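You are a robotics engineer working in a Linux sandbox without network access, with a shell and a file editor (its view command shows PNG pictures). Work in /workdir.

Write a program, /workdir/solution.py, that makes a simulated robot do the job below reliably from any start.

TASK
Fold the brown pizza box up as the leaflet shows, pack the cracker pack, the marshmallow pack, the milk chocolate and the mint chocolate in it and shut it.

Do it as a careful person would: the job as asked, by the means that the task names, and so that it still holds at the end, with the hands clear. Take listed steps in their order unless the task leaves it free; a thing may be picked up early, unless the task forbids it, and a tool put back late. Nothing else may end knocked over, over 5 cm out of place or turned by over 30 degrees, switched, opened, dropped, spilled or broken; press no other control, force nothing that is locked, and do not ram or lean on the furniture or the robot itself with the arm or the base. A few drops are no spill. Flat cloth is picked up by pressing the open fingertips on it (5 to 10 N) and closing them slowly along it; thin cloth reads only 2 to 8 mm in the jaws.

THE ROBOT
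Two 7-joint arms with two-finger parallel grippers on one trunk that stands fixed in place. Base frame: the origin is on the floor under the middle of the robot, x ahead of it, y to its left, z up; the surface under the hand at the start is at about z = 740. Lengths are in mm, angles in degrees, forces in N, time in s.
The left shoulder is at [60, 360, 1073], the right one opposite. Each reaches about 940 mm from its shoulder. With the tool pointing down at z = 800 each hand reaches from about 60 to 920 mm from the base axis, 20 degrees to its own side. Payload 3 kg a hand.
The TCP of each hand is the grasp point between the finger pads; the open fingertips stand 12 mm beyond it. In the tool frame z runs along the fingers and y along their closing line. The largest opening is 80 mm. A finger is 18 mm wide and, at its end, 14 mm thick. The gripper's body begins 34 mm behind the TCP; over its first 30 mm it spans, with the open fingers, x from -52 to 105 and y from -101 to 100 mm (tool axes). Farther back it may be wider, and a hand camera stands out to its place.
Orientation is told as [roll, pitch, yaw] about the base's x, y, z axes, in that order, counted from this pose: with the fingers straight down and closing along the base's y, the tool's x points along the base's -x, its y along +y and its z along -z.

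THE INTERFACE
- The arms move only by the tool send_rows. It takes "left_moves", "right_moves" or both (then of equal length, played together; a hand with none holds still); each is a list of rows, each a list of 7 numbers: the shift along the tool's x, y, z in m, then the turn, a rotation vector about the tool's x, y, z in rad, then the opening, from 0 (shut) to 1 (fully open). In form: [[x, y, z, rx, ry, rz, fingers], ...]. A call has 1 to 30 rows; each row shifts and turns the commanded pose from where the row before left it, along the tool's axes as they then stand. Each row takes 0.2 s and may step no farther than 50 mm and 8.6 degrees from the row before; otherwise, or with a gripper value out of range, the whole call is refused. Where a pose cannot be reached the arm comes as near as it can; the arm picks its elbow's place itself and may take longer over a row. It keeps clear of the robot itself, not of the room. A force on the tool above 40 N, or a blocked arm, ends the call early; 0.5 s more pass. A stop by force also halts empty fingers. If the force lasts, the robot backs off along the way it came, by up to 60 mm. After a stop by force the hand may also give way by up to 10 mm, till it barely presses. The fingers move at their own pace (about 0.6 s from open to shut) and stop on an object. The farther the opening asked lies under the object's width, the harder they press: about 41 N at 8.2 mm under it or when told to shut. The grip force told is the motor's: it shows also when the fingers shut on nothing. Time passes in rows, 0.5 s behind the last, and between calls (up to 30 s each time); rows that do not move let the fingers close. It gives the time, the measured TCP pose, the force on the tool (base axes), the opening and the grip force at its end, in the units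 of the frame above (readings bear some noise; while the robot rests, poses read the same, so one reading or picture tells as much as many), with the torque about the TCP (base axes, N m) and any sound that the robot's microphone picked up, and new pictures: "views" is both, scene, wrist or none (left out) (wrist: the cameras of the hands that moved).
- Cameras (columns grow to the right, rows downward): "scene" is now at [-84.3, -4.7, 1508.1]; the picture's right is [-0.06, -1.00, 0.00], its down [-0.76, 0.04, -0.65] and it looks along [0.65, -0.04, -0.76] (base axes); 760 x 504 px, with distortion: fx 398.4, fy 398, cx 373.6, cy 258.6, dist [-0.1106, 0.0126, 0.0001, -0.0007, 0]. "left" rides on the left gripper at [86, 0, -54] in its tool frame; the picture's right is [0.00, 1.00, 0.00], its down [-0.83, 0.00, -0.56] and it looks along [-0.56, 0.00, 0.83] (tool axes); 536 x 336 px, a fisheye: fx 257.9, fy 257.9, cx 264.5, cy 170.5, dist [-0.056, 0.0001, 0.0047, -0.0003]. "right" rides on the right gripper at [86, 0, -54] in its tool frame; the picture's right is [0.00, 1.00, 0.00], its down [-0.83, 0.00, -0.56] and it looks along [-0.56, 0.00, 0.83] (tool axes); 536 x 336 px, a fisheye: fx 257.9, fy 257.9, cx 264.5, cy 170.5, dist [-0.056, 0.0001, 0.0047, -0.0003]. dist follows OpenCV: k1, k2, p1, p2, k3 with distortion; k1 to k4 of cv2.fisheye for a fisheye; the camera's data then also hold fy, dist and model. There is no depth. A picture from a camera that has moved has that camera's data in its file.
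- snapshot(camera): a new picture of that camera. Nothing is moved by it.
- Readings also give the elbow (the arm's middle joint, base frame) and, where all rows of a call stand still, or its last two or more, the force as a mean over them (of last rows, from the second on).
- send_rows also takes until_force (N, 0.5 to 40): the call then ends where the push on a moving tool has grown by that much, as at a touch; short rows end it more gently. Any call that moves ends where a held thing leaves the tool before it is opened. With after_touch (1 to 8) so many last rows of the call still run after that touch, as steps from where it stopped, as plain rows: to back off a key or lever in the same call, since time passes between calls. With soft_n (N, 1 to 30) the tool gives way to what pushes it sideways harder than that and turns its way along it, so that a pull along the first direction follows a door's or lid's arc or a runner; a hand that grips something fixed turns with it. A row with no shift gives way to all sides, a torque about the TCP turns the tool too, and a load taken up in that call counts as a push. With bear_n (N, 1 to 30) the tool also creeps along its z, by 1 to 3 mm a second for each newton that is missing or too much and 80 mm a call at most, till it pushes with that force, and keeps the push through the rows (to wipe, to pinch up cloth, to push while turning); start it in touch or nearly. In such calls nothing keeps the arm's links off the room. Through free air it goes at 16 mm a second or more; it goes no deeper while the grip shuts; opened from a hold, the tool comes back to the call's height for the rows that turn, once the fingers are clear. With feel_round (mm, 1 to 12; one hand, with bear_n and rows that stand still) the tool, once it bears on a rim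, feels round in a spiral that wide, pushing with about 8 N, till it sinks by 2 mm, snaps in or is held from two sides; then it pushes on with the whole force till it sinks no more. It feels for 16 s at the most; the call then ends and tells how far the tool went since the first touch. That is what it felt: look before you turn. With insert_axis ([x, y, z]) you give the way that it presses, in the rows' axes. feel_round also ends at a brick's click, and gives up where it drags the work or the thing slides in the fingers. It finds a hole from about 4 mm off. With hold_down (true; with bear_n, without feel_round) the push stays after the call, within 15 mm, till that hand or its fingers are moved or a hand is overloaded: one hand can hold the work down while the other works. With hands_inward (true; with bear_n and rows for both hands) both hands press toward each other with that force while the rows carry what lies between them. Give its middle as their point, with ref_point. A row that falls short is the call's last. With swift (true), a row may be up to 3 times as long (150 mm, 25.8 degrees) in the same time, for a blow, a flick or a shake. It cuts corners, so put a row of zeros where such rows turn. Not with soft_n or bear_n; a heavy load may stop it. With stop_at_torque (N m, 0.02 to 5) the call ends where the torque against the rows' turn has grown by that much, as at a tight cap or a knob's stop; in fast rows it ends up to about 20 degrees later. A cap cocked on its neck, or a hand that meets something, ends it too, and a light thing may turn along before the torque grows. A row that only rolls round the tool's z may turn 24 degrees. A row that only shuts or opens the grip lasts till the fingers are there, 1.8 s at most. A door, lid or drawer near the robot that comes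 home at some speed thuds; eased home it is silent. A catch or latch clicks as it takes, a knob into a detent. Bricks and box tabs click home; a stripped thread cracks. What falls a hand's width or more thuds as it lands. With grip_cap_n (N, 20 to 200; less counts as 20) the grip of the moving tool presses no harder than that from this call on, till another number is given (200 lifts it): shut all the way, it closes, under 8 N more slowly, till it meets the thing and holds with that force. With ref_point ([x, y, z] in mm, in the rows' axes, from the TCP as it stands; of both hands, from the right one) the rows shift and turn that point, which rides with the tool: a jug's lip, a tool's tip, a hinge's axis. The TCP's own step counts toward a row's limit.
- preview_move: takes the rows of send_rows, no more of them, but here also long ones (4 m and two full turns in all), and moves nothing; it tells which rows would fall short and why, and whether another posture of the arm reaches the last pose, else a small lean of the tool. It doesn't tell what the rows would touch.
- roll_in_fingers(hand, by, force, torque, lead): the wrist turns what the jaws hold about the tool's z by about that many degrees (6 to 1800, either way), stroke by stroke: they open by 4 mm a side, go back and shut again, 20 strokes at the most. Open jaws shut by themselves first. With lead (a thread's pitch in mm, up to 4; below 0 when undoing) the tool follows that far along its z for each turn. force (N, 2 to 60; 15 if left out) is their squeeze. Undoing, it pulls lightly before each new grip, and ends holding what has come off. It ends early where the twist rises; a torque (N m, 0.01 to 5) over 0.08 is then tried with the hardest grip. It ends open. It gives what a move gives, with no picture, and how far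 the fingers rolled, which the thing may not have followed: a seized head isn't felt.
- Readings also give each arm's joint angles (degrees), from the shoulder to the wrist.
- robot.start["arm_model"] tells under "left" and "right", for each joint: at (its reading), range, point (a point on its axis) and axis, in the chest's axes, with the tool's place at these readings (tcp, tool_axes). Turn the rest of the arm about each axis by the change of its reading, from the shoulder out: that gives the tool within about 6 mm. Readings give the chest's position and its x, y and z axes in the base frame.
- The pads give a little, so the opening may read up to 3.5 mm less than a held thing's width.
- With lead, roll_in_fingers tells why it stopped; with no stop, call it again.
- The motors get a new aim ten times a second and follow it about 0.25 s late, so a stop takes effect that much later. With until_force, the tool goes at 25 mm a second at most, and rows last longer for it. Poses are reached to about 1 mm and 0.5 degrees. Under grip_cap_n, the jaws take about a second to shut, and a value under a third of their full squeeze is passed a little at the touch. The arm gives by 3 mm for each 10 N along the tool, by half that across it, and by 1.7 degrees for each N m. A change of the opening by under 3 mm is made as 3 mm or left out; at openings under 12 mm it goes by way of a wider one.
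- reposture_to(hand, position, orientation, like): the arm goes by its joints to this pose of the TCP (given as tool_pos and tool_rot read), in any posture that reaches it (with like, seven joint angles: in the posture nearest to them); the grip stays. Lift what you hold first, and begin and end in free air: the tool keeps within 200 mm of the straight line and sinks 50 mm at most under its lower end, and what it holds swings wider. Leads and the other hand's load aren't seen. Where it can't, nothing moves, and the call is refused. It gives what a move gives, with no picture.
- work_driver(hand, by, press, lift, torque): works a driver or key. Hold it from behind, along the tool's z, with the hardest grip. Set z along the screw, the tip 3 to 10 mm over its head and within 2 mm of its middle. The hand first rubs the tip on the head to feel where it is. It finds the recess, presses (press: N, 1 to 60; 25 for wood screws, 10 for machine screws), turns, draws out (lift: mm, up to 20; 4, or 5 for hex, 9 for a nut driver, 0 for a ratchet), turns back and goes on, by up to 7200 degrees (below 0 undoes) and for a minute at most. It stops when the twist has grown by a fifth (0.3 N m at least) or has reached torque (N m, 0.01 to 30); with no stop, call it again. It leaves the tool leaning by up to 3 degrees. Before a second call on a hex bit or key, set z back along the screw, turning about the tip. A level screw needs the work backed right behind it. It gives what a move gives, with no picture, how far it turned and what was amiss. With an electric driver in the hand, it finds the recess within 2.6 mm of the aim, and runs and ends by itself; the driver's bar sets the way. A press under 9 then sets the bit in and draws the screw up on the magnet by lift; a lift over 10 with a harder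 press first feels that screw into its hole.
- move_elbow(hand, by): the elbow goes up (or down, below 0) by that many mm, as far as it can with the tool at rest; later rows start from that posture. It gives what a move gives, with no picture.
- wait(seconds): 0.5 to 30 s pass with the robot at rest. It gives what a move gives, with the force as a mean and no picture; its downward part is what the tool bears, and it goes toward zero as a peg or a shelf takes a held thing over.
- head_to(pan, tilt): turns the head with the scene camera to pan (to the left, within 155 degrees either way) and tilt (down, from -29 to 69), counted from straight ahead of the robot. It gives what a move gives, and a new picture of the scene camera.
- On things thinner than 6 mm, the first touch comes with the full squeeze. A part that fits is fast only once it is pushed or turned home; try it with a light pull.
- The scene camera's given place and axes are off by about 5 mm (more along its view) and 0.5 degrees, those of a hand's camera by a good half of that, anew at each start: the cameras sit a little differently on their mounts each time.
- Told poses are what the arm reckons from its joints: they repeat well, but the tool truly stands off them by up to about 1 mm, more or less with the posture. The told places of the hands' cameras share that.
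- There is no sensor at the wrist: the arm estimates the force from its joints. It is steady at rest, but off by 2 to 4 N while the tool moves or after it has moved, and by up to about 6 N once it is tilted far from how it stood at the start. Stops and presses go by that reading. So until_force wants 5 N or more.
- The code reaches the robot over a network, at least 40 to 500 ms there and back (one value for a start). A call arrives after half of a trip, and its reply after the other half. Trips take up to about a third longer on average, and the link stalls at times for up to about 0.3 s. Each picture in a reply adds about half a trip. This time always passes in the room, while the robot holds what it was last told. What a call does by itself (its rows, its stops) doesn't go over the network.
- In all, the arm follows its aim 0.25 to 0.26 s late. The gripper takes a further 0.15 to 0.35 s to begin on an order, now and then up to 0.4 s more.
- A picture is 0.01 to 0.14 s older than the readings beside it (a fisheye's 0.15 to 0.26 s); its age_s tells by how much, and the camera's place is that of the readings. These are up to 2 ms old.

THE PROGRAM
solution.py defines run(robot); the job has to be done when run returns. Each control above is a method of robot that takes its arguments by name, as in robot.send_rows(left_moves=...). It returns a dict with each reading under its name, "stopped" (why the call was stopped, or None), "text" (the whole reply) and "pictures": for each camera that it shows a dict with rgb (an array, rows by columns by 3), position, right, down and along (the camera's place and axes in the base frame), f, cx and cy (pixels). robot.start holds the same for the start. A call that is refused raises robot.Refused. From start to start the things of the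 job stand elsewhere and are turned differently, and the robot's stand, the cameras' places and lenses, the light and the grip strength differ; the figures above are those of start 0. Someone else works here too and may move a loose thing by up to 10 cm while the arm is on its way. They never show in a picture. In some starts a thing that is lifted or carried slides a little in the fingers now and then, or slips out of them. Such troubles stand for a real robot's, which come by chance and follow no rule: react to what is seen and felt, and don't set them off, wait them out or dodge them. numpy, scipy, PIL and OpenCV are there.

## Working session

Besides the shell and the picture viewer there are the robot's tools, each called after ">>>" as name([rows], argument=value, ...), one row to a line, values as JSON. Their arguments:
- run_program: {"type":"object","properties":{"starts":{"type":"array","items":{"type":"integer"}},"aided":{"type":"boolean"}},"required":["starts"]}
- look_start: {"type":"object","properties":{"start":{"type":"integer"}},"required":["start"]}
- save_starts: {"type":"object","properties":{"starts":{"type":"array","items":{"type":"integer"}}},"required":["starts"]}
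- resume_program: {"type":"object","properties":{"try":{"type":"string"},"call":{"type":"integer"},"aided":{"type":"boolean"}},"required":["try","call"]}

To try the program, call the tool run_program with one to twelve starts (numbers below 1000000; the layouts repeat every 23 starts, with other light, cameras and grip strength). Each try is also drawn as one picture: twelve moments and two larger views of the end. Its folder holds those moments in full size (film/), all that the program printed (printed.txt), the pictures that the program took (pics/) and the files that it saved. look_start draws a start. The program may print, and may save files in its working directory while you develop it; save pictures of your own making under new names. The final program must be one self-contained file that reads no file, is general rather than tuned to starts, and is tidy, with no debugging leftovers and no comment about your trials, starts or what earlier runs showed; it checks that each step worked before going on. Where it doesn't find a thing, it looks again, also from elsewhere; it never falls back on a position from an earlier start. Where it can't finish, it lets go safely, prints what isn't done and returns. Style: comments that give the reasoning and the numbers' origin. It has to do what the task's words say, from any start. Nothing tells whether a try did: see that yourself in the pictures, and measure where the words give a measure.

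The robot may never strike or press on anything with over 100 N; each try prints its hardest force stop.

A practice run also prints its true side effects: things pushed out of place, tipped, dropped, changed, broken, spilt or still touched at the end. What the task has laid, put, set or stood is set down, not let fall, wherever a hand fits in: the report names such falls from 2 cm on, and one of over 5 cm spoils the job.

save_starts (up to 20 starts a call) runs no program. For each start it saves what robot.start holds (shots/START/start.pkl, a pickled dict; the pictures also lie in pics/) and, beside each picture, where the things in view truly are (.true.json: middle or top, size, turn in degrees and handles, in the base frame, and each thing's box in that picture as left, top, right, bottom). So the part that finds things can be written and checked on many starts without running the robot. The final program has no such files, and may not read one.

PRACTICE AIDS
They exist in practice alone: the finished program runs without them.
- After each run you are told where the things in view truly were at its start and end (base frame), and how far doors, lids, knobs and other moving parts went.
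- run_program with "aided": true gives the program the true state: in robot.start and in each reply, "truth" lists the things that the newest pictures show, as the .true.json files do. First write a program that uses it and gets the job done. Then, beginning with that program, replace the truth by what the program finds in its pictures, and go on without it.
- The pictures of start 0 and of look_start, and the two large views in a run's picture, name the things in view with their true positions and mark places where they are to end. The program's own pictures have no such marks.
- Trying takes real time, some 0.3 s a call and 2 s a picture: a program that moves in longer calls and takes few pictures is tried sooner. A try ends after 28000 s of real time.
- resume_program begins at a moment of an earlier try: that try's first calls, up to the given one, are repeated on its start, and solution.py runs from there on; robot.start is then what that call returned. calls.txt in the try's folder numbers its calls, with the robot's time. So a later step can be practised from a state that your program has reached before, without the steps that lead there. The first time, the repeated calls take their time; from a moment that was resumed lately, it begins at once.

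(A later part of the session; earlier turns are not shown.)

>>> run_program(starts=[17,0,4,6], aided=true)

```text
start 17: the program crashed; ended at 619 s after 346 calls; force stops 2, the hardest at 44 N; side effects: none; picture: runs/046_start17/film.png
truly, at the start (base frame, mm): brown pizza box middle [447.0, -141.0, 741.0], turned -92.0 degrees; cracker pack middle [753.0, 64.0, 751.0], turned 23.0 degrees; brown pizza box inside top [449.0, -141.0, 743.0], turned -92.0 degrees; marshmallow pack middle [484.0, 157.0, 752.0], turned -56.0 degrees; milk chocolate middle [607.0, 43.0, 748.0], turned -151.0 degrees; mint chocolate middle [442.0, 52.0, 748.0], turned -12.0 degrees; brown pizza box right side middle [443.0, -244.0, 741.0], turned to 0.0 degrees (shut 90.0, open 0.0); brown pizza box right back ear middle [550.0, -248.0, 741.0], turned to 0.0 degrees (shut 90.0, open 0.0); brown pizza box back wall middle [555.0, -145.0, 741.0], turned to -0.0 degrees (shut 90.0, open 0.0); brown pizza box right front ear middle [333.0, -239.0, 741.0], turned to -0.0 degrees (shut 90.0, open 0.0); brown pizza box front wall middle [339.0, -136.0, 741.0], turned to -0.0 degrees (shut 90.0, open 0.0); brown pizza box right lid wing middle [657.0, -243.0, 741.0], turned to 0.0 degrees (shut 90.0, open 0.0); brown pizza box wall top middle [311.0, -135.0, 741.0], turned to -0.0 degrees (shut 90.0, open 0.0); brown pizza box left side middle [451.0, -38.0, 741.0], turned to 0.0 degrees (shut 90.0, open 0.0); brown pizza box lid middle [658.0, -150.0, 741.0], turned to 0.0 degrees (shut 90.0, open 0.0); brown pizza box inner wall middle [285.0, -134.0, 741.0], turned to -0.0 degrees (shut 90.0, open 0.0)
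truly, at the end (base frame, mm): brown pizza box right lid wing middle [477.0, -196.0, 769.0], turned to 88.2 degrees (shut 90.0, open 0.0); brown pizza box left lid wing middle [475.0, -46.0, 769.0], turned to 89.0 degrees (shut 90.0, open 0.0); brown pizza box right side middle [473.0, -200.0, 766.0], turned to 89.5 degrees (shut 90.0, open 0.0); brown pizza box left side middle [470.0, -42.0, 766.0], turned to 89.5 degrees (shut 90.0, open 0.0); brown pizza box lid middle [479.0, -121.0, 787.0], turned to 94.2 degrees (shut 90.0, open 0.0); brown pizza box back wall middle [557.0, -119.0, 766.0], turned to 87.5 degrees (shut 90.0, open 0.0); brown pizza box wall top middle [391.0, -122.0, 790.0], turned to 86.4 degrees (shut 90.0, open 0.0); brown pizza box inner wall middle [394.0, -122.0, 766.0], turned to 92.8 degrees (shut 90.0, open 0.0); brown pizza box front wall middle [387.0, -122.0, 766.0], turned to 89.4 degrees (shut 90.0, open 0.0)
truly, parts that move: brown pizza box right side turns from 90 (shut) to 0 (open) degrees: 0 at the start, 0 to 137.1 on the way, 89.5 at the end; brown pizza box right back ear turns from 90 (shut) to 0 (open) degrees: 0 at the start, -3.6 to 148.6 on the way, 89.5 at the end; brown pizza box back wall turns from 90 (shut) to 0 (open) degrees: -0 at the start, -1.1 to 90.5 on the way, 87.5 at the end; brown pizza box right front ear turns from 90 (shut) to 0 (open) degrees: -0 at the start, -3.5 to 148.1 on the way, 89.6 at the end; brown pizza box front wall turns from 90 (shut) to 0 (open) degrees: -0 at the start, -0 to 92.1 on the way, 89.4 at the end; brown pizza box right lid wing turns from 90 (shut) to 0 (open) degrees: 0 at the start, 0 to 154.2 on the way, 88.2 at the end; brown pizza box wall top turns from 90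 (shut) to 0 (open) degrees: -0 at the start, -0 to 97.2 on the way, 86.4 at the end; brown pizza box left side turns from 90 (shut) to 0 (open) degrees: 0 at the start, 0 to 138 on the way, 89.5 at the end
survey 13 t19; set_out 76 t118; fold_sides 106 t180; fold_ears 134 t236; 157 ['roll_in'] stopped in row 5 (left hand): the force on the tool passed i
158 ['roll_in'] stopped in row 6 (left hand): the force on the tool passed i
fold_front 181 t328; fold_wings 216 t394; fold_flap 251 t452; pack 312 t549; shut 346 t619; Traceback (most recent call last):
  File "<frozen runpy>", line 203, in _run_module_as_main
  File "<frozen runpy>", line 88, in _run_code
  File "solution.py", line 1531, in run
    _run(_Spy(robot))
    ~~~~^^^^^^^^^^^^^
  File "solution.py", line 1459, in run
    steps[0][1]()
    ~~~~~~~~~~~^^
  File "solution.py", line 1509, in g
    try: return f(self, *a, **k)
                ~^^^^^^^^^^^^^^^
  File "solution.py", line 1448, in shut
    self.look()
    ~~~~~~~~~^^
  File "solution.py", line 1509, in g
    try: return f(self, *a, **k)
                ~^^^^^^^^^^^^^^^
  File "solution.py", line 968, in look
    self.locate()
    ~~~~~~~~~~~^^
  File "solution.py", line 1509, in g
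    try: return f(self, *a, **k)
                ~^^^^^^^^^^^^^^^
  File "solution.py", line 971, in locate
    frame, _, counts = fit_box(self.views, self.box, self.folds)
                       ~~~~~~~^^^^^^^^^^^^^^^^^^^^^^^^^^^^^^^^^^
  File "solution.py", line 328, in fit_box
    edges = [find_edges(view, frame, folds, width) for view in views]
             ~~~~~~~~~~^^^^^^^^^^^^^^^^^^^^^^^^^^^
  File "solution.py", line 277, in find_edges
    card, light = (np.mean([view.sample(image, s) for s in strips], 0) for image in (view.card, view.light))
    ^^^^^^^^^^^
  File "solution.py", line 277, in <genexpr>
    card, light = (np.mean([view.sample(image, s) for s in strips], 0) for image in (view.card, view.light))
                            ~~~~~~~~~~~^^^^^^^^^^
  File "solution.py", line 234, in sample
    return cv2.remap(image, uv[..., 0], uv[..., 1], cv2.INTER_LINEAR, borderValue=(math.nan,) * 4)
           ~~~~~~~~~^^^^^^^^^^^^^^^^^^^^^^^^^^^^^^^^^^^^^^^^^^^^^^^^^^^^^^^^^^^^^^^^^^^^^^^^^^^^^^
cv2.error: OpenCV(4.12.0) /io/opencv/modules/imgproc/src/imgwarp.cpp:1703: error: (-215:Assertion failed) !_map1.empty() in function 'remap'

start 0: the program ran to its end; ended at 320 s after 170 calls; force stops 2, the hardest at 47 N; side effects: smores milk bar on the floor; smores mint bar on the floor; picture: runs/046_start0/film.png
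truly, at the start (base frame, mm): brown pizza box middle [485.0, -107.0, 741.0], turned -136.0 degrees; cracker pack middle [808.0, 79.0, 751.0], turned 35.0 degrees; brown pizza box inside top [486.0, -109.0, 743.0], turned -136.0 degrees; marshmallow pack middle [543.0, 141.0, 752.0], turned 55.0 degrees; milk chocolate middle [708.0, 164.0, 748.0], turned 4.0 degrees; mint chocolate middle [578.0, 51.0, 748.0], turned -13.0 degrees; brown pizza box lid middle [631.0, -260.0, 741.0], turned to 0.0 degrees (shut 90.0, open 0.0); brown pizza box right lid wing middle [566.0, -327.0, 741.0], turned to 0.0 degrees (shut 90.0, open 0.0); brown pizza box lid flap middle [699.0, -331.0, 741.0], turned to 0.0 degrees (shut 90.0, open 0.0); brown pizza box left lid wing middle [700.0, -198.0, 741.0], turned to 0.0 degrees (shut 90.0, open 0.0); brown pizza box back wall middle [560.0, -186.0, 741.0], turned to -0.0 degrees (shut 90.0, open 0.0); brown pizza box right back ear middle [485.0, -256.0, 741.0], turned to 0.0 degrees (shut 90.0, open 0.0); brown pizza box left back ear middle [634.0, -114.0, 741.0], turned to 0.0 degrees (shut 90.0, open 0.0); leaflet middle [912.0, -374.0, 873.0], turned -132.0 degrees; brown pizza box right side middle [410.0, -179.0, 741.0], turned to 0.0 degrees (shut 90.0, open 0.0); brown pizza box left side middle [559.0, -36.0, 741.0], turned to 0.0 degrees (shut 90.0, open 0.0)
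truly, at the end (base frame, mm): brown pizza box middle [487.0, 726.0, 58.0], turned -143.0 degrees; cracker pack middle [839.0, 394.0, 751.0], turned -57.0 degrees; brown pizza box inside top [486.0, 728.0, 57.0], turned -143.0 degrees; marshmallow pack middle [604.0, 173.0, 752.0], turned 55.0 degrees; milk chocolate middle [627.0, 542.0, 8.0], turned -19.0 degrees; mint chocolate middle [650.0, 601.0, 8.0], turned 39.0 degrees
truly, parts that move: brown pizza box lid turns from 90 (shut) to 0 (open) degrees: 0 at the start, 0 to 3.2 on the way, 3.2 at the end; brown pizza box right lid wing turns from 90 (shut) to 0 (open) degrees: 0 at the start, 0 to 0.3 on the way, 0.3 at the end; brown pizza box lid flap turns from 90 (shut) to 0 (open) degrees: 0 at the start, 0 to 0.3 on the way, 0.3 at the end; brown pizza box left lid wing turns from 90 (shut) to 0 (open) degrees: 0 at the start, 0 to 0.2 on the way, 0.2 at the end; brown pizza box back wall turns from 90 (shut) to 0 (open) degrees: -0 at the start, -1.1 to 2.9 on the way, -0 at the end; brown pizza box right back ear turns from 90 (shut) to 0 (open) degrees: 0 at the start, -6.7 to 147.6 on the way, 83.9 at the end; brown pizza box left back ear turns from 90 (shut) to 0 (open) degrees: 0 at the start, -6 to 148 on the way, 87.6 at the end; brown pizza box right side turns from 90 (shut) to 0 (open) degrees: 0 at the start, 0 to 139 on the way, 88 at the end
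survey 13 t19; set_out 76 t125; fold_sides 106 t187; fold_ears 134 t242; 157 ['roll_in'] stopped in row 5 (left hand): the force on the tool passed i
158 ['roll_in'] stopped in row 5 (left hand): the force on the tool passed i
164 ['roll_in'] stopped in row 2 (left hand): the held thing left the tool; 
fold_front 164 t308; Stopped: stopped in row 2 (left hand): the held thing left the tool; the commanded pose is now the measured one.  Not done: folding the front wall, folding the wings, folding the flap, packing, shutting the lid.
let_go 166 t311;

start 4: the program ran to its end; ended at 357 s after 173 calls; force stops 2, the hardest at 41 N; side effects: none; picture: runs/046_start4/film.png
truly, at the start (base frame, mm): brown pizza box middle [614.0, -22.0, 741.0], turned -149.0 degrees; cracker pack middle [879.0, 95.0, 751.0], turned 36.0 degrees; brown pizza box inside top [615.0, -23.0, 743.0], turned -149.0 degrees; marshmallow pack middle [831.0, 203.0, 752.0], turned -106.0 degrees; milk chocolate middle [864.0, -88.0, 748.0], turned 52.0 degrees; mint chocolate middle [667.0, 194.0, 748.0], turned -8.0 degrees; brown pizza box right back ear middle [580.0, -167.0, 741.0], turned to 0.0 degrees (shut 90.0, open 0.0); brown pizza box back wall middle [669.0, -115.0, 741.0], turned to -0.0 degrees (shut 90.0, open 0.0); brown pizza box right lid wing middle [643.0, -254.0, 741.0], turned to 0.0 degrees (shut 90.0, open 0.0); brown pizza box lid middle [721.0, -204.0, 741.0], turned to -0.0 degrees (shut 90.0, open 0.0); brown pizza box right side middle [525.0, -74.0, 741.0], turned to 0.0 degrees (shut 90.0, open 0.0); brown pizza box left front ear middle [646.0, 125.0, 741.0], turned to -0.0 degrees (shut 90.0, open 0.0); brown pizza box inner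 wall middle [531.0, 118.0, 741.0], turned to 0.0 degrees (shut 90.0, open 0.0); brown pizza box left back ear middle [757.0, -62.0, 741.0], turned to 0.0 degrees (shut 90.0, open 0.0); brown pizza box wall top middle [545.0, 95.0, 741.0], turned to -0.0 degrees (shut 90.0, open 0.0); brown pizza box left lid wing middle [803.0, -159.0, 741.0], turned to 0.0 degrees (shut 90.0, open 0.0)
truly, at the end (base frame, mm): brown pizza box middle [593.0, 169.0, 756.0], turned -92.0 degrees; cracker pack middle [779.0, 330.0, 751.0], turned 35.0 degrees; brown pizza box inside top [594.0, 169.0, 758.0], turned -92.0 degrees; marshmallow pack middle [869.0, 323.0, 752.0], turned -127.0 degrees; milk chocolate middle [731.0, 129.0, 748.0], turned 83.0 degrees; mint chocolate middle [667.0, 194.0, 748.0], turned -8.0 degrees; brown pizza box left front ear middle [512.0, 227.0, 783.0], turned to 86.7 degrees (shut 90.0, open 0.0); brown pizza box left side middle [596.0, 252.0, 780.0], turned to 80.6 degrees (shut 90.0, open 0.0); brown pizza box inner wall middle [500.0, 173.0, 807.0], turned to 50.2 degrees (shut 90.0, open 0.0); brown pizza box wall top middle [478.0, 174.0, 793.0], turned to 55.2 degrees (shut 90.0, open 0.0); brown pizza box front wall middle [493.0, 174.0, 772.0], turned to 50.2 degrees (shut 90.0, open 0.0); brown pizza box left back ear middle [677.0, 222.0, 787.0], turned to 86.4 degrees (shut 90.0, open 0.0); brown pizza box right front ear middle [506.0, 118.0, 782.0], turned to 84.1 degrees (shut 90.0, open 0.0); brown pizza box right side middle [589.0, 86.0, 780.0], turned to 80.1 degrees (shut 90.0, open 0.0); brown pizza box back wall middle [701.0, 165.0, 759.0], turned to -1.8 degrees (shut 90.0, open 0.0); brown pizza box right back ear middle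 [673.0, 109.0, 787.0], turned to 83.5 degrees (shut 90.0, open 0.0)
truly, parts that move: brown pizza box right back ear turns from 90 (shut) to 0 (open) degrees: 0 at the start, -3.1 to 147.8 on the way, 83.5 at the end; brown pizza box back wall turns from 90 (shut) to 0 (open) degrees: -0 at the start, -1.8 to 3.1 on the way, -1.8 at the end; brown pizza box right lid wing turns from 90 (shut) to 0 (open) degrees: 0 at the start, 0 to 0.3 on the way, 0.3 at the end; brown pizza box lid turns from 90 (shut) to 0 (open) degrees: -0 at the start, -2.5 to 2.8 on the way, -2.5 at the end; brown pizza box right side turns from 90 (shut) to 0 (open) degrees: 0 at the start, 0 to 136.7 on the way, 80.1 at the end; brown pizza box left front ear turns from 90 (shut) to 0 (open) degrees: -0 at the start, -4.5 to 148.4 on the way, 86.7 at the end; brown pizza box inner wall turns from 90 (shut) to 0 (open) degrees: 0 at the start, 0 to 99.7 on the way, 50.2 at the end; brown pizza box left back ear turns from 90 (shut) to 0 (open) degrees: 0 at the start, -4.7 to 147.6 on the way, 86.4 at the end
survey 13 t20; set_out 80 t146; fold_sides 110 t213; fold_ears 138 t273; 161 ['roll_in'] stopped in row 5 (left hand): the force on the tool passed i
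162 ['roll_in'] stopped in row 5 (left hand): the force on the tool passed i
167 ['roll_in'] stopped in row 4 (left hand): the held thing left the tool; 
fold_front 167 t343; Stopped: stopped in row 4 (left hand): the held thing left the tool; the commanded pose is now the measured one.  Not done: folding the front wall, folding the wings, folding the flap, packing, shutting the lid.
let_go 169 t347;

start 6: the program ran to its end; ended at 396 s after 171 calls; force stops 3, the hardest at 45 N; side effects: none; picture: runs/046_start6/film.png
truly, at the start (base frame, mm): brown pizza box middle [432.0, -208.0, 741.0], turned -96.0 degrees; cracker pack middle [654.0, 169.0, 751.0], turned -7.0 degrees; brown pizza box inside top [434.0, -208.0, 743.0], turned -96.0 degrees; marshmallow pack middle [488.0, 40.0, 752.0], turned 106.0 degrees; milk chocolate middle [623.0, 72.0, 748.0], turned 53.0 degrees; mint chocolate middle [622.0, -9.0, 748.0], turned -4.0 degrees; brown pizza box back wall middle [540.0, -219.0, 741.0], turned to -0.0 degrees (shut 90.0, open 0.0); brown pizza box left back ear middle [550.0, -117.0, 741.0], turned to 0.0 degrees (shut 90.0, open 0.0); brown pizza box left side middle [443.0, -105.0, 741.0], turned to 0.0 degrees (shut 90.0, open 0.0); brown pizza box right back ear middle [528.0, -321.0, 741.0], turned to 0.0 degrees (shut 90.0, open 0.0); brown pizza box lid middle [642.0, -230.0, 741.0], turned to 0.0 degrees (shut 90.0, open 0.0); brown pizza box right side middle [421.0, -311.0, 741.0], turned to 0.0 degrees (shut 90.0, open 0.0); brown pizza box left lid wing middle [655.0, -137.0, 741.0], turned to 0.0 degrees (shut 90.0, open 0.0); brown pizza box right lid wing middle [636.0, -323.0, 741.0], turned to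 0.0 degrees (shut 90.0, open 0.0); brown pizza box front wall middle [324.0, -197.0, 741.0], turned to -0.0 degrees (shut 90.0, open 0.0); brown pizza box left front ear middle [333.0, -94.0, 741.0], turned to -0.0 degrees (shut 90.0, open 0.0)
truly, at the end (base frame, mm): brown pizza box middle [518.0, 388.0, 757.0], turned -17.0 degrees; cracker pack middle [659.0, 203.0, 751.0], turned 18.0 degrees; brown pizza box inside top [518.0, 390.0, 759.0], turned -17.0 degrees; marshmallow pack middle [590.0, 278.0, 752.0], turned 106.0 degrees; milk chocolate middle [533.0, 173.0, 748.0], turned 54.0 degrees; mint chocolate middle [863.0, 371.0, 748.0], turned -49.0 degrees; brown pizza box inner wall middle [490.0, 307.0, 816.0], turned to 54.3 degrees (shut 90.0, open 0.0); brown pizza box wall top middle [484.0, 283.0, 807.0], turned to 55.9 degrees (shut 90.0, open 0.0); brown pizza box left front ear middle [442.0, 328.0, 789.0], turned to 87.7 degrees (shut 90.0, open 0.0); brown pizza box left side middle [438.0, 414.0, 777.0], turned to 81.8 degrees (shut 90.0, open 0.0); brown pizza box right front ear middle [544.0, 296.0, 794.0], turned to 84.9 degrees (shut 90.0, open 0.0); brown pizza box front wall middle [489.0, 295.0, 784.0], turned to 50.9 degrees (shut 90.0, open 0.0); brown pizza box left back ear middle [488.0, 485.0, 776.0], turned to 86.9 degrees (shut 90.0, open 0.0); brown pizza box right side middle [596.0, 366.0, 785.0], turned to 81.6 degrees (shut 90.0, open 0.0); brown pizza box right back ear middle [595.0, 454.0, 781.0], turned to 84.8 degrees (shut 90.0, open 0.0); brown pizza box back wall middle [549.0, 491.0, 750.0], turned to 1.7 degrees (shut 90.0, open 0.0)
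truly, parts that move: brown pizza box back wall turns from 90 (shut) to 0 (open) degrees: -0 at the start, -1.1 to 2.8 on the way, 1.7 at the end; brown pizza box left back ear turns from 90 (shut) to 0 (open) degrees: 0 at the start, -7.2 to 147.8 on the way, 86.9 at the end; brown pizza box left side turns from 90 (shut) to 0 (open) degrees: 0 at the start, 0 to 139.6 on the way, 81.8 at the end; brown pizza box right back ear turns from 90 (shut) to 0 (open) degrees: 0 at the start, -5 to 148.8 on the way, 84.8 at the end; brown pizza box lid turns from 90 (shut) to 0 (open) degrees: 0 at the start, 0 to 3.5 on the way, 3.5 at the end; brown pizza box right side turns from 90 (shut) to 0 (open) degrees: 0 at the start, 0 to 138 on the way, 81.6 at the end; brown pizza box left lid wing turns from 90 (shut) to 0 (open) degrees: 0 at the start, 0 to 0.9 on the way, 0.8 at the end; brown pizza box right lid wing turns from 90 (shut) to 0 (open) degrees: 0 at the start, 0 to 0.2 on the way, 0.1 at the end
survey 13 t23; set_out 76 t164; fold_sides 106 t237; fold_ears 134 t304; 157 ['roll_in'] stopped in row 5 (left hand): the force on the tool passed i
158 ['roll_in'] stopped in row 5 (left hand): the force on the tool passed i
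163 ['roll_in'] stopped in row 2 (right hand): the force on the tool passed 
165 ['roll_in'] stopped in row 1 (left hand): the held thing left the tool; 
fold_front 165 t382; Stopped: stopped in row 1 (left hand): the held thing left the tool; the commanded pose is now the measured one.  Not done: folding the front wall, folding the wings, folding the flap, packing, shutting the lid.
let_go 167 t386;
```

```bash
cd /workdir; for s in 17 0; do sed -n '/>> fold_front/,/>> fold_wings/p' runs/046_start$s/log.txt | cut -c1-175; done
```

```text
  >> fold_front
    >> hold_down
135 t239 R9 | [-129, 42, 232] F[-1, 0, 1] o33.4 | [6, 215, 28] F[-1, -1, -2] o80.1 
136 t241 R4 | [-129, 42, 232] F[-1, 1, 1] o33.4 | [7, 216, 18] F[2, -4, 12] o80.1 
    >> lift_front
137 t245 L14 | [0, -202, 32] F[-2, -3, 0] o0.0 | [7, 216, 18] F[2, -4, 12] o80.1 
138 t247 L4 | [0, -203, 4] F[0, 0, 1] o0.0 | [7, 216, 18] F[2, -4, 12] o80.1 
139 t249 L7 | [0, -192, 4] F[-1, -6, 2] o0.0 | [7, 217, 18] F[1, 0, 10] o80.1 
140 t251 L9 | [0, -190, 30] F[-1, -8, 1] o0.0 | [7, 218, 18] F[0, 3, 10] o79.9 
141 t257 L28 | [0, -66, 108] F[-1, -3, 3] o0.0 | [7, 218, 18] F[1, 3, 10] o79.6 
142 t261 wait  | [0, -66, 108] F[-2, -3, 2] o0.0 | [7, 218, 18] F[1, 2, 10] o79.6 
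143 t264 L11 | [0, -180, 122] F[-1, 0, 1] o0.0 | [7, 218, 18] F[0, 3, 10] o79.6 
    >> crease_top
144 t267 L12 | [0, -162, 120] F[0, 0, 2] o60.5 | [7, 218, 18] F[1, 2, 10] o79.6 
145 t268 L5 | [0, -133, 76] F[-1, -1, 3] o60.5 | [7, 218, 18] F[1, 2, 11] o79.6 
146 t270 L2 | [-1, -133, 76] F[-1, 0, 3] o2.6 | [7, 218, 18] F[1, 2, 10] o79.6 
147 t275 L25 | [0, -91, 64] F[-2, -2, 5] o2.9 | [7, 218, 18] F[1, 1, 11] o79.6 
148 t279 wait  | [0, -92, 63] F[-2, -2, 5] o2.9 | [7, 218, 18] F[1, 1, 10] o79.6 
149 t281 L5 | [0, -107, 78] F[-1, 1, -1] o2.6 | [7, 217, 18] F[1, 0, 11] o79.6 
150 t282 L2 | [0, -108, 78] F[-1, 0, 0] o29.7 | [7, 217, 18] F[1, 1, 11] o79.6 
151 t283 L3 | [0, -116, 121] F[-1, 0, 1] o29.7 | [7, 217, 18] F[0, 1, 9] o79.9 
    >> roll_in
152 t285 L6 | [0, -111, 92] F[-1, -2, 1] o39.6 | [7, 217, 18] F[2, -1, 11] o79.6 
153 t286 L5 | [0, -98, 87] F[-1, -1, 3] o39.6 | [7, 217, 18] F[1, 0, 11] o79.6 
154 t289 L8 | [0, -85, 69] F[-4, 0, 7] o40.0 | [7, 217, 18] F[2, 0, 11] o79.6 
155 t290 L4 | [0, -80, 62] F[-5, -1, 8] o39.8 | [7, 217, 18] F[2, 0, 11] o79.6 
156 t291 L4 | [0, -75, 60] F[-4, -6, 12] o33.0 | [7, 217, 18] F[1, 0, 10] o79.6 
157 t293 L5 | [2, -72, 61] F[-2, 0, 7] o33.9 | [8, 218, 18] F[1, 0, 1] o80.1 stopped in row 5 (left hand): the force on the tool passed its limit at 44 N (the readings are fro
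158 t295 L6R6 | [3, -72, 58] F[-1, 0, 5] o34.3 | [8, 219, 18] F[3, -1, 2] o80.1 stopped in row 6 (left hand): the force on the tool passed its limit at 43 N (the readings are 
159 t297 L5R5 | [-1, -71, 41] F[0, 2, 3] o32.1 | [8, 218, 18] F[3, 4, 14] o79.4 
160 t299 L5 | [-1, -72, 29] F[-2, 1, 4] o31.9 | [8, 218, 18] F[2, 4, 14] o79.4 
161 t300 L4 | [-1, -72, 29] F[-2, 2, 2] o31.9 | [8, 217, 18] F[3, 2, 13] o79.4 
162 t302 L4 | [-1, -71, 22] F[-1, 4, 5] o32.1 | [8, 217, 18] F[3, 2, 14] o79.4 
163 t303 L4 | [-1, -73, 22] F[-1, 10, 3] o26.2 | [7, 216, 18] F[3, -4, 16] o79.6 
164 t305 L4 | [-1, -75, 23] F[-2, 8, 6] o20.2 | [7, 216, 18] F[3, -3, 15] o79.6 
165 t306 L4 | [-1, -78, 23] F[-5, 5, 9] o13.9 | [7, 216, 18] F[3, -3, 15] o79.6 
166 t308 L4 | [-1, -79, 23] F[-6, 2, 9] o11.0 | [7, 216, 18] F[3, -3, 15] o79.4 
167 t311 L4 | [-1, -80, 21] F[-2, 4, 2] o11.9 | [7, 216, 18] F[3, -3, 16] o79.4 
168 t313 L4 | [-1, -80, 21] F[-1, 0, 3] o15.0 | [7, 216, 18] F[3, -3, 15] o79.4 
169 t314 L4 | [0, -84, 21] F[-1, -1, 0] o20.9 | [7, 216, 18] F[4, -4, 16] o79.4 
170 t316 L2 | [-1, -84, 23] F[-1, -2, 0] o75.2 | [7, 216, 18] F[3, -3, 15] o79.4 
171 t317 L3 | [-1, -65, 110] F[-1, -1, 1] o80.1 | [7, 216, 18] F[4, -3, 15] o79.4 
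172 t318 R3 | [-1, -65, 110] F[-2, 0, 1] o80.1 | [7, 215, 109] F[1, -1, -2] o80.1 
    >> press_tabs
173 t320 L3 | [-1, -81, 66] F[-2, 0, 0] o0.0 | [7, 215, 109] F[1, -1, -2] o80.1 
174 t322 L7 | [-1, -80, 63] F[-12, -3, 28] o0.0 | [6, 214, 109] F[1, -1, -2] o80.1  heard: click, click
175 t323 L2 | [-1, -80, 110] F[-2, 1, 0] o0.0 | [7, 215, 108] F[1, -1, -2] o80.1 
    >> look
176 t324 L1R1 | [-1, -80, 119] F[-2, -1, 0] o0.0 | [6, 215, 119] F[-1, -1, -3] o80.1 
177 t326 L7R7 | [-131, 41, 230] F[-3, -2, 2] o0.0 | [131, 40, 230] F[1, 0, -2] o80.1 
178 t326 reposture_to left | [-129, 40, 232] F[-1, 0, 0] o0.0 | [129, 39, 230] F[1, -1, -2] o80.1 [-31, 35, 73, 116, -40, 60, -27] 
179 t328 reposture_to right | [-130, 40, 232] F[-2, 0, 2] o0.0 | [130, 40, 232] F[0, -1, -2] o80.1 [-75, 30, 92, 133, -38, 55, -49] 
180 snapshot left
181 snapshot right
      >> locate
181 t328 ['fold_front'] box [499, -107, -88] err [-0.7, -0.3, -0.8] share 0.82 true {'right side': 89, 'right back ear': 84, 'right front ear': 90, 'front wall': 89, 'wall top
  >> fold_wings
  >> fold_front
    >> hold_down
135 t245 R9 | [-130, 40, 232] F[2, 2, 0] o34.2 | [7, 215, 27] F[1, 0, 0] o79.8 
136 t246 R4 | [-131, 40, 232] F[1, 2, 0] o34.2 | [8, 215, 18] F[0, -4, 16] o79.7 
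    >> lift_front
137 t250 L14 | [0, -204, 33] F[2, 1, -1] o0.0 | [8, 215, 18] F[0, -4, 16] o79.7 
138 t251 L4 | [0, -204, 5] F[-1, 1, 1] o0.0 | [8, 215, 18] F[0, -4, 17] o79.7 
139 t253 L7 | [1, -192, 4] F[-1, -5, -2] o0.0 | [8, 216, 18] F[1, -2, 16] o79.7 
140 t255 L9 | [0, -190, 30] F[1, -4, 0] o0.0 | [8, 216, 18] F[0, 0, 16] o79.7 
141 t262 L28 | [0, -67, 109] F[-1, -1, 0] o0.0 | [8, 216, 18] F[1, 0, 16] o79.7 
142 t265 wait  | [0, -67, 109] F[-2, 0, 0] o0.0 | [8, 216, 18] F[0, 0, 16] o79.7 
143 t268 L11 | [0, -179, 122] F[0, 0, 1] o0.0 | [8, 216, 18] F[0, 1, 15] o79.7 
    >> crease_top
144 t271 L12 | [0, -162, 121] F[2, 0, 0] o60.3 | [8, 216, 18] F[0, 0, 16] o79.7 
145 t272 L5 | [0, -134, 76] F[3, -1, 0] o60.3 | [8, 216, 18] F[1, -1, 17] o79.7 
146 t274 L2 | [0, -134, 76] F[1, 0, -1] o2.7 | [8, 216, 18] F[0, 0, 16] o79.7 
147 t280 L25 | [0, -92, 63] F[-2, 1, 5] o2.7 | [8, 216, 18] F[1, -1, 16] o79.7 
148 t283 wait  | [0, -92, 63] F[-1, 1, 5] o2.7 | [8, 216, 18] F[1, 0, 16] o79.7 
149 t285 L5 | [1, -108, 78] F[-2, 3, 0] o2.7 | [8, 216, 18] F[0, 0, 16] o79.7 
150 t287 L2 | [1, -109, 78] F[0, 0, 0] o29.5 | [8, 216, 18] F[1, -1, 16] o79.7 
151 t288 L3 | [0, -117, 121] F[1, 3, 0] o29.5 | [8, 216, 18] F[0, 0, 15] o79.7 
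    >> roll_in
152 t290 L6 | [1, -111, 93] F[1, 0, 0] o39.5 | [8, 216, 18] F[3, -3, 17] o79.7 
153 t291 L5 | [1, -99, 87] F[-2, 1, 3] o39.6 | [8, 216, 18] F[3, -2, 17] o79.7 
154 t293 L8 | [1, -86, 69] F[-1, 2, 6] o39.8 | [8, 216, 18] F[2, -2, 16] o79.7 
155 t295 L4 | [1, -81, 62] F[-4, 2, 7] o39.6 | [8, 216, 18] F[3, -2, 16] o79.7 
156 t296 L4 | [1, -75, 59] F[-4, -4, 16] o33.0 | [8, 216, 18] F[2, -2, 16] o79.7 
157 t298 L5 | [2, -74, 60] F[-1, 1, 4] o33.7 | [8, 217, 18] F[2, -1, 2] o79.8 stopped in row 5 (left hand): the force on the tool passed its limit at 47 N (the readings are fr
158 t299 L5R5 | [2, -72, 58] F[1, 1, 4] o33.7 | [9, 218, 18] F[1, 0, 1] o79.7 stopped in row 5 (left hand): the force on the tool passed its limit at 42 N (the readings are fr
159 t301 L5R5 | [0, -72, 42] F[2, 2, 4] o33.9 | [9, 218, 18] F[6, 1, 16] o79.7 
160 t302 L5 | [0, -72, 30] F[1, 2, 4] o31.1 | [9, 218, 18] F[5, 1, 16] o79.7 
161 t304 L4 | [0, -72, 29] F[0, 3, 3] o34.4 | [9, 218, 18] F[6, 1, 16] o79.7 
162 t305 L4 | [0, -72, 22] F[1, 5, 6] o34.4 | [9, 218, 18] F[5, 1, 16] o79.7 
163 t306 L4 | [0, -73, 22] F[-3, 11, 5] o24.6 | [8, 216, 18] F[6, -4, 17] o79.7 
164 t308 L4 | [0, -77, 23] F[-1, 1, 0] o16.5 | [8, 216, 18] F[2, 0, 0] o79.7 stopped in row 2 (left hand): the held thing left the tool; the commanded pose is now the measured
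   !! roll_in Slip('stopped in row 2 (left hand): the held thing left the tool; the commanded pose is now the measured one')
   !! fold_front Slip('stopped in row 2 (left hand): the held thing left the tool; the commanded pose is now the measured one')
  >> let_go
165 t310 L3R3 | [-1, -76, 23] F[0, 4, 1] o30.7 | [8, 216, 18] F[2, -1, 0] o79.7 
166 t311 L5R5 | [0, -70, 73] F[-1, 3, 0] o30.7 | [36, 216, 58] F[2, 0, -2] o79.8 
167 t312 L3 | [-1, -69, 159] F[0, 2, -1] o30.7 | [36, 217, 58] F[2, 0, -2] o79.8 
168 t316 reposture_to left | [-431, 19, 300] F[0, 3, -1] o30.5 | [36, 216, 58] F[2, -2, -2] o79.8 [-5, -22, 0, 146, 0, 55, -6]  heard: thud, thud, thud, thud
169 t317 R3 | [-431, 19, 300] F[0, 4, -1] o30.5 | [36, 216, 159] F[1, -2, -2] o79.8 
170 t320 reposture_to right | [-431, 19, 300] F[-1, 3, 0] o30.5 | [369, 26, 300] F[1, -1, -1] o79.8 [-6, -22, 0, 146, 0, 55, -6] 
```

```bash
cd /workdir; for s in 4 6; do sed -n '/>> roll_in/,/>> fold_wings/p' runs/046_start$s/log.txt | cut -c1-150; done;  grep -h "box \[" runs/046_*/log.txt | cut -c1-330 | sed 's/est {.*//'; cat dev/e13.py dev/e14.py | head -70
```

```text
    >> roll_in
156 t323 L6 | [-1, -113, 92] F[1, -1, 1] o39.6 | [8, 216, 18] F[1, -1, 15] o79.6 
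157 t325 L5 | [-1, -100, 87] F[1, -1, 1] o39.6 | [8, 216, 18] F[1, -1, 14] o79.6 
158 t327 L8 | [0, -87, 70] F[0, 1, 7] o39.9 | [8, 216, 18] F[1, -1, 14] o79.6 
159 t329 L4 | [-1, -81, 62] F[-1, 1, 8] o39.8 | [8, 216, 18] F[1, -1, 14] o79.6 
160 t330 L4 | [0, -76, 60] F[-3, -6, 14] o32.9 | [8, 216, 18] F[1, 0, 14] o79.6 
161 t332 L5 | [0, -74, 60] F[1, 1, 7] o33.9 | [8, 218, 18] F[0, -2, 2] o79.8 stopped in row 5 (left hand): the force on the tool passed its limit at 4
162 t334 L5R5 | [1, -71, 59] F[-1, 1, 8] o32.5 | [9, 219, 18] F[1, -2, 3] o79.8 stopped in row 5 (left hand): the force on the tool passed its limit a
163 t335 L5R5 | [0, -72, 43] F[1, 1, 6] o33.7 | [10, 218, 18] F[4, 4, 13] o79.1 
164 t337 L5 | [0, -72, 30] F[1, 2, 4] o31.1 | [9, 218, 18] F[3, 3, 13] o79.1 
165 t339 L4 | [0, -73, 29] F[1, 2, 2] o34.3 | [9, 217, 18] F[4, 1, 15] o79.1 
166 t340 L4 | [0, -73, 22] F[0, 2, 4] o34.3 | [9, 217, 18] F[4, 2, 14] o79.1 
167 t343 L4 | [0, -77, 22] F[1, 1, 1] o23.0 | [8, 216, 18] F[-1, -1, 0] o79.8 stopped in row 4 (left hand): the held thing left the tool; the commande
   !! roll_in Slip('stopped in row 4 (left hand): the held thing left the tool; the commanded pose is now the measured one')
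   !! fold_front Slip('stopped in row 4 (left hand): the held thing left the tool; the commanded pose is now the measured one')
  >> let_go
168 t344 L3R3 | [0, -76, 22] F[1, 1, 2] o37.3 | [8, 216, 18] F[-1, -2, 0] o79.8 
169 t347 L5R5 | [0, -70, 72] F[1, 0, -1] o28.4 | [37, 216, 58] F[-1, -1, -1] o79.8 
170 t349 L3 | [0, -69, 160] F[1, 0, 0] o37.5 | [36, 216, 58] F[0, -1, -2] o79.8 
171 t352 reposture_to left | [-436, -85, 300] F[1, 0, -1] o36.8 | [36, 216, 58] F[1, -1, -1] o79.8 [-6, -22, 0, 146, 0, 55, -6] 
172 t353 R3 | [-436, -84, 300] F[1, 0, 0] o36.8 | [37, 216, 159] F[0, 0, 0] o79.8 
173 t357 reposture_to right | [-436, -85, 300] F[1, 0, 1] o36.8 | [364, -80, 301] F[0, 1, 0] o79.8 [-6, -22, 0, 146, 0, 55, -6] 
    >> roll_in
152 t358 L6 | [1, -111, 93] F[2, -2, -1] o39.4 | [6, 216, 18] F[2, 0, 15] o79.8 
153 t360 L5 | [1, -99, 87] F[1, -1, 0] o39.4 | [6, 216, 18] F[1, 0, 15] o79.8 
154 t362 L8 | [1, -86, 69] F[-1, 0, 6] o39.7 | [6, 216, 18] F[1, 0, 15] o79.8 
155 t364 L4 | [2, -81, 62] F[-2, 0, 5] o39.7 | [6, 216, 18] F[1, 0, 14] o79.8 
156 t366 L4 | [2, -75, 60] F[-4, -5, 12] o33.1 | [6, 216, 18] F[1, 0, 14] o79.8 
157 t368 L5 | [2, -73, 60] F[0, 0, 5] o33.6 | [7, 217, 18] F[1, 0, 2] o79.8 stopped in row 5 (left hand): the force on the tool passed its limit at 45
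158 t370 L5R5 | [3, -72, 57] F[1, -1, 4] o33.6 | [7, 218, 18] F[1, -2, 4] o79.8 stopped in row 5 (left hand): the force on the tool passed its limit a
159 t372 L5R5 | [0, -72, 42] F[3, 2, 4] o33.9 | [7, 218, 18] F[1, 2, 16] o79.8 
160 t374 L5 | [0, -72, 30] F[1, 2, 3] o31.0 | [7, 218, 18] F[0, 3, 16] o79.8 
161 t375 L4 | [-1, -73, 29] F[1, 1, 2] o34.2 | [7, 217, 18] F[1, 2, 17] o79.8 
162 t377 L4 | [-1, -72, 22] F[1, 1, 2] o34.2 | [7, 217, 18] F[0, 2, 16] o79.8 
163 t378 L4 | [-1, -73, 21] F[1, -3, 1] o24.9 | [7, 217, 18] F[1, -1, 1] o79.8 stopped in row 2 (right hand): the force on the tool passed its limit a
164 t380 L6R6 | [0, -72, 22] F[2, 7, 0] o24.6 | [7, 217, 18] F[1, -2, 14] o79.8 
165 t382 L4 | [0, -76, 22] F[0, 0, 0] o15.9 | [7, 216, 18] F[1, -1, 0] o79.8 stopped in row 1 (left hand): the held thing left the tool; the commanded
   !! roll_in Slip('stopped in row 1 (left hand): the held thing left the tool; the commanded pose is now the measured one')
   !! fold_front Slip('stopped in row 1 (left hand): the held thing left the tool; the commanded pose is now the measured one')
  >> let_go
166 t384 L3R3 | [0, -76, 22] F[0, 1, -1] o29.9 | [7, 216, 18] F[1, -2, 1] o80.0 
167 t386 L5R5 | [0, -69, 70] F[0, 0, -2] o30.2 | [36, 216, 58] F[1, -1, 1] o79.8 
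168 t388 L3 | [-1, -69, 160] F[2, -1, -2] o30.2 | [36, 216, 58] F[1, -1, 1] o79.8 
169 t391 reposture_to left | [-435, 24, 300] F[1, 0, -2] o29.9 | [36, 216, 58] F[1, -2, 0] o79.8 [-6, -21, 0, 146, 0, 55, -6]  heard: thud
170 t392 R3 | [-434, 24, 300] F[1, -1, -1] o29.9 | [37, 216, 159] F[1, -1, 0] o79.8 
171 t396 reposture_to right | [-434, 24, 300] F[1, 0, 0] o29.9 | [366, 15, 300] F[0, -1, -1] o79.8 [-6, -21, 0, 146, 0, 56, -6] 
13 t19 [] box [485, -107, -137] err [-0.2, -0.1, 0.6] share 0 true {} 
61 t104 ['set_out'] box [485, -106, -137] err [0.5, 0.4, 0.7] share 0.76 true {} 
76 t125 ['set_out'] box [447, -30, -90] err [0.6, -0.5, 0.8] share 0.76 true {} 
106 t187 ['fold_sides'] box [448, -31, -90] err [0.3, -0.2, 0.3] share 0.75 true {'right side': 81, 'left side': 80} 
134 t242 ['fold_ears'] box [447, -31, -91] err [-1.0, -0.0, 0.5] share 0.66 true {'right back ear': 84, 'left back ear': 88, 'right side': 80, 'left side': 80, 'right front ear': 84, 'left front ear': 87} 
13 t19 [] box [447, -141, -92] err [0.1, -0.4, 0.3] share 0 true {} 
61 t100 ['set_out'] box [447, -141, -92] err [0.3, -0.2, 0.3] share 0.9 true {} 
76 t118 ['set_out'] box [498, -106, -90] err [0.0, -0.7, -0.1] share 0.91 true {} 
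106 t180 ['fold_sides'] box [498, -106, -90] err [0.2, 0.1, -0.5] share 0.58 true {'right side': 80, 'left side': 80} 
134 t236 ['fold_ears'] box [498, -105, -89] err [-0.4, 0.1, -0.3] share 0.78 true {'right side': 79, 'right back ear': 84, 'right front ear': 84, 'left side': 80, 'left front ear': 88, 'left back ear': 88} 
181 t328 ['fold_front'] box [499, -107, -88] err [-0.7, -0.3, -0.8] share 0.82 true {'right side': 89, 'right back ear': 84, 'right front ear': 90, 'front wall': 89, 'wall top': 87, 'left side': 89, 'inner wall': 92, 'left front ear': 90, 'left back ear': 88} 
216 t394 ['fold_wings'] box [497, -109, -88] err [-0.7, 0.1, -0.3] share 0.81 true {'right side': 89, 'right back ear': 84, 'right front ear': 90, 'front wall': 89, 'wall top': 87, 'left side': 89, 'inner wall': 92, 'left front ear': 90, 'left back ear': 88} 
251 t452 ['fold_flap'] box [473, -119, -90] err [-0.5, -0.5, -0.5] share 0.65 true {'right side': 89, 'right back ear': 84, 'right front ear': 90, 'front wall': 89, 'wall top': 86, 'left side': 89, 'inner wall': 93, 'left front ear': 90, 'left back ear': 88} 
312 t549 ['pack'] box [474, -120, -90] err [-0.8, 0.5, -0.5] share 0.61 true {'right side': 89, 'right back ear': 84, 'right front ear': 90, 'front wall': 89, 'wall top': 87, 'left side': 89, 'inner wall': 93, 'left front ear': 90, 'left back ear': 88} 
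346 t619 ['shut'] box [474, -120, -90] err [1.2, -1.5, 0.5] share 0.61 true {'right side': 90, 'right back ear': 90, 'back wall': 88, 'right front ear': 90, 'right lid wing': 88, 'left side': 90, 'lid': 94, 'left front ear': 90, 'left back ear': 90, 'left lid wing': 89} 
13 t20 [] box [615, -21, -149] err [1.1, 0.5, 0.5] share 0 true {} 
65 t124 ['set_out'] box [615, -21, -149] err [1.4, -0.0, 0.5] share 0.82 true {} 
80 t146 ['set_out'] box [549, -39, -90] err [1.2, -0.5, -0.2] share 0.77 true {} 
110 t213 ['fold_sides'] box [552, -38, -90] err [1.1, -0.5, 0.3] share 0.66 true {'right side': 80, 'left side': 80} 
138 t273 ['fold_ears'] box [552, -36, -90] err [-0.2, -0.9, 0.3] share 0.62 true {'right back ear': 84, 'right side': 79, 'left back ear': 87, 'left side': 80, 'right front ear': 84, 'left front ear': 88} 
13 t23 [] box [432, -208, -96] err [0.4, 0.4, -0.4] share 0 true {} 
61 t139 ['set_out'] box [431, -207, -96] err [0.5, 0.6, -0.4] share 0.86 true {} 
76 t164 ['set_out'] box [450, -37, -90] err [0.4, 0.6, -0.0] share 0.88 true {} 
106 t237 ['fold_sides'] box [451, -36, -90] err [-0.4, 0.0, -0.5] share 0.79 true {'left side': 82, 'right side': 81} 
134 t304 ['fold_ears'] box [451, -35, -89] err [0.2, -0.2, -0.6] share 0.79 true {'left back ear': 88, 'right back ear': 86, 'left side': 82, 'right side': 80, 'left front ear': 88, 'right front ear': 85} 
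def sounds(r): return [l for l in r['text'].split('\n') if 'sound' in l or 'click' in l or 'hear' in l]
def run(robot):
    s = Job(robot); s.locate('left', 'scene'); h = 'left'; print(s.c, s.yaw)
    at = lambda yi, yo, z, a=0: s.pose(V(0, (yi + yo) / 2, z), -Z * cs(a) - Y * sn(a), X * SIDE[h], yi - yo)
    for a in ((-57, -90, 18, 8), (-57, -90, 10, 8), (-66, -89, 10, 8), (-72, -89, 10, 8), (-77, -88, 10, 8), (-82, -83, 10, 8), (-77, -88, 10, 4), (-75, -90, 10, 4), (-72, -93, 10, 0)):
        r = s.to({h: at(*a)}, step=3, n=4); s.rep(f"{a} {s.b.last[h + '_opening']}", h); print(*sounds(r), end='')
    s.to({h: at(-45, -120, 12)}, n=2); s.rep('open', h)
    s.to({h: at(-25, -105, 100)}); s.rep('rest', h, 'scene')
LIKE = [-25, 30, 53, 133, -42, 36, -36]
def sounds(r): return [l for l in r['text'].split('\n') if 'sound' in l or 'click' in l or 'hear' in l]
def lid_point(a, b, d, r):
    """point d along the lid from its hinge, r off its inner side; back wall at a, lid crease at b"""
    e = a + b
    return 84 + 49 * cs(a) + d * cs(e) - r * sn(e), 1.5 + 49 * sn(a) + d * sn(e) + r * cs(e)
def lift(s, K, x=72, d=120, r=13):
    at = lambda h, x, a, b: s.corner(V(SIDE[h] * x, *lid_point(a, b, d, r)), X * SIDE[h], 40)
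    s.to({h: s.corner(V(SIDE[h] * 125, 253, 70), X * SIDE[h], 40) for h in HH})
    s.to({h: at(h, 100, *K[0]) for h in HH}); s.to({h: at(h, x, *K[0]) for h in HH}, step=4); s.rep('grip', 'left', 'scene')
    for p, q in zip(K, K[1:]):
        s.path({h: [at(h, x, *k) for k in np.linspace(p, q, 12)[1:]] for h in HH}); s.rep(q, 'left', 'scene')
    s.to({h: at(h, 100, *K[-1]) for h in HH}, step=4); s.rep('rest', 'left', 'scene')
def run(robot):
    s = Job(robot); s.locate('left', 'scene'); b = s.b; print(s.c, s.yaw)
    b.go('right', b.p['right'] + V(0, -60, 100))
    top = lambda z: s.pose(V(0, -80.5, z), -Z, -X, 0)
    s.path({'left': [top(100), top(56)]}); r = s.to({'left': top(42)}, step=2); s.rep('press', 'left'); print(sounds(r)); s.to({'left': top(100)}); s.rep('rest', 'left', 'scene')
    s.locate()
    s.to({h: s.corner(V(SIDE[h] * 119, 227, 90), X * SIDE[h], 0) for h in HH})
    s.sides(74.5, 40, 227, 102, 1)
    lift(s, [(0, 0), (40, 5), (88, 10), (88, 50), (88, 68)])
```

```bash
cd /workdir; cat dev/e12.py; cut -c1-220 runs/028_start17/printed.txt | tail -32; cut -c1-220 runs/029_start17/printed.txt | tail -16
```

```text
def sounds(r): return [l for l in r['text'].split('\n') if 'sound' in l or 'click' in l or 'hear' in l]
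def crease(s, h):
    u = lambda a: V(0, -cs(a), sn(a))
    def at(phi, w, i, push=0, g=0, r=22):
        return s.pose(V(0, -84, 1.5) + (47.5 - push) * u(phi) + 7 * u(phi + w) + r * u(phi + w + i), -u(phi + w + i), X * SIDE[h], g)
    s.path({h: [at(55, 2, 1, 0, 60, 75)]}); s.to({h: at(55, 2, 1, 0, 60)}, step=12); s.to({h: at(55, 2, 1)}, n=2); s.rep(f"grip {s.b.last[h + '_opening']}", h)
    K = [(55, 2, 1, 0), (82, 6, 4, 2), (82, 14, 8, 5), (80, 32, 8, 5), (62, 55, 8, 4), (40, 88, 4, 3)]
    for a, b in zip(K, K[1:]):
        s.path({h: [at(*p) for p in np.linspace(a, b, 6)[1:]]}); s.rep(b, h)
    s.wait(3)
    s.path({h: [at(*p) for p in np.linspace(K[-1], (48, 54, 0, 0), 6)[1:]]})
    s.to({h: at(48, 54, 0, 0, 30)}, n=2); s.to({h: at(48, 54, 0, 0, 30, 75)}); s.rep('rest', h, 'scene')
def roll(s, h):
    at = lambda yi, yo, z: s.pose(V(0, (yi + yo) / 2, z), -Z, X * SIDE[h], yi - yo)
    s.path({h: [at(-149, -189, 125), at(-149, -189, 80), at(-90, -130, 80)]}); s.rep('80', h)
    for a in ((-78, -118, 74), (-66, -106, 54), (-60, -100, 47), (-56, -90, 42), (-55, -88, 30), (-56, -88, 18), (-57, -87, 7), (-64, -87, 8), (-70, -87, 9), (-75, -86, 10), (-80, -82, 10)):
        r = s.to({h: at(*a)}, step=3, n=4); s.rep(f"{a} {s.b.last[h + '_opening']}", h); print(*sounds(r), end='')
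    s.to({h: at(-45, -120, 12)}, n=2); s.rep('open', h)
    s.to({h: at(-25, -105, 100)}); s.rep('rest', h, 'scene')
def run(robot):
    s = Job(robot); s.locate('left', 'scene'); h = 'left'; print(s.c, s.yaw)
    roll(s, h)
[ 494.3 -102.6  740. ] -89.69874333740353
80 t158 [-1, -1, 2] [3, -1, 14] FW=71 IW=3 LFE=87 RFE=85 WT=54 ([0, 1, 0], 0, 0)
(-78, -118, 74) 39.6 t159 [-2, 0, 2] [3, -1, 14] FW=77 IW=4 LFE=87 RFE=86 WT=61 ([0, 1, 0], 0, 0)
(-66, -106, 54) 40.0 t162 [-3, 0, 7] [3, -1, 14] FW=82 IW=11 LFE=97 RFE=99 WT=80 ([0, 1, 0], 0, 0)
(-60, -100, 47) 40.0 t163 [-3, 0, 9] [3, -1, 14] FW=88 IW=11 LFE=103 RFE=105 WT=88 ([0, 1, 0], 0, 0)
(-56, -90, 42) 33.0 t165 [-3, -5, 13] [3, 0, 13] FW=89 IW=11 LFE=104 RFE=105 WT=91 ([0, 1, 0], 0, 0)
   STOP row 5 (left hand): F passed its limit at 40 N (); the commanded pose is now the measured one 
(-55, -88, 30) 34.1 t166 [0, 0, 6] [2, -1, 2] FW=90 IW=9 LFE=100 RFE=100 WT=90 ([0, 2, 0], 0, 0)
(-56, -88, 18) 31.5 t169 [-1, 2, 5] [3, -2, 4] FW=89 IW=53 LFE=90 LS=91 RFE=90 WT=98 ([0, 2, 0], 0, 0)
(-57, -87, 7) 31.7 t171 [-3, 3, 4] [3, -2, 4] FW=89 IW=60 LFE=90 LS=91 RFE=90 WT=97 ([0, 1, 0], 0, 0)
(-64, -87, 8) 25.7 t172 [-1, 4, 2] [1, -3, 4] FW=89 IW=64 LFE=90 LS=91 RFE=90 WT=95 ([0, -3, 0], 0, 0)
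(-70, -87, 9) 23.1 t175 [-1, 5, 0] [2, -3, 4] FW=89 IW=74 LFE=90 LS=90 RFE=90 WT=88 ([0, -4, 0], 0, 1)
(-75, -86, 10) 21.8 t176 [-2, 3, -1] [2, -3, 4] FW=89 IW=79 LFE=90 LS=89 RFE=90 WT=85 ([1, -5, 0], 0, 1)
(-80, -82, 10) 21.6 t178 [-1, 3, 1] [1, -3, 4] FW=89 IW=80 LFE=90 LS=89 RFE=90 WT=85 ([0, -7, 0], 0, 1)
open t179 [-1, -1, 1] [1, -2, 4] FW=66 IW=47 LFE=88 LS=86 RFE=87 WT=62 ([1, -7, 0], 0, 0)
rest t181 [-1, 0, 2] [1, -2, 4] FW=51 IW=43 LFE=86 LS=81 RFE=84 WT=55 ([1, -7, 0], 0, 0)
[ 494.7 -103.4  740. ] -89.49313337303691
(-57, -90, 18, 8) 31.5 t171 [-4, 1, 3] [2, -3, 4] FW=89 IW=56 LFE=90 LS=91 RS=91 WT=97 ([1, 0, 0], 0, 0)
(-57, -90, 10, 8) 31.5 t172 [0, 0, 4] [2, -2, 3] FW=89 IW=61 LFE=90 LS=91 RS=91 WT=98 ([1, 0, 0], 0, 0)
(-66, -89, 10, 8) 26.4 t174 [-2, 3, 1] [1, -3, 4] FW=89 IW=71 LFE=90 LS=89 RS=89 WT=90 ([1, -3, 0], 0, 0)
(-72, -89, 10, 8) 20.0 t176 [-2, 2, 1] [2, -3, 4] FW=89 IW=93 LFE=90 LS=88 WT=76 ([1, -3, 0], 0, 0)
(-77, -88, 10, 8) 13.2 t178 [-2, 0, 2] [2, -2, 2] FW=90 IW=108 LFE=90 LS=88 WT=70 ([1, -2, 0], 0, 0)
(-82, -83, 10, 8) 10.8 t179 [-1, -1, 3] [2, -2, 3] FW=90 IW=107 LFE=90 LS=88 WT=73 ([1, -2, 0], 0, 0)
(-77, -88, 10, 4) 11.2 t181 [-2, 2, 2] [1, -2, 3] FW=90 IW=102 LFE=90 LS=89 WT=77 ([1, -2, 0], 0, 0)
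(-75, -90, 10, 4) 15.4 t182 [-1, 0, 2] [2, -2, 3] FW=90 IW=101 LFE=90 LS=89 WT=78 ([1, -2, 0], 0, 0)
(-72, -93, 10, 0) 21.3 t184 [0, -1, 1] [1, -2, 2] FW=90 IW=101 LFE=90 LS=89 WT=78 ([1, -2, 0], 0, 0)
open t186 [-1, 0, 1] [2, -2, 3] FW=90 IW=101 LFE=90 LS=89 WT=78 ([1, -2, 0], 0, 0)
rest t187 [0, 0, 0] [2, -2, 2] FW=90 IW=101 LFE=90 LS=89 WT=78 ([1, -2, 0], 0, 0)
```

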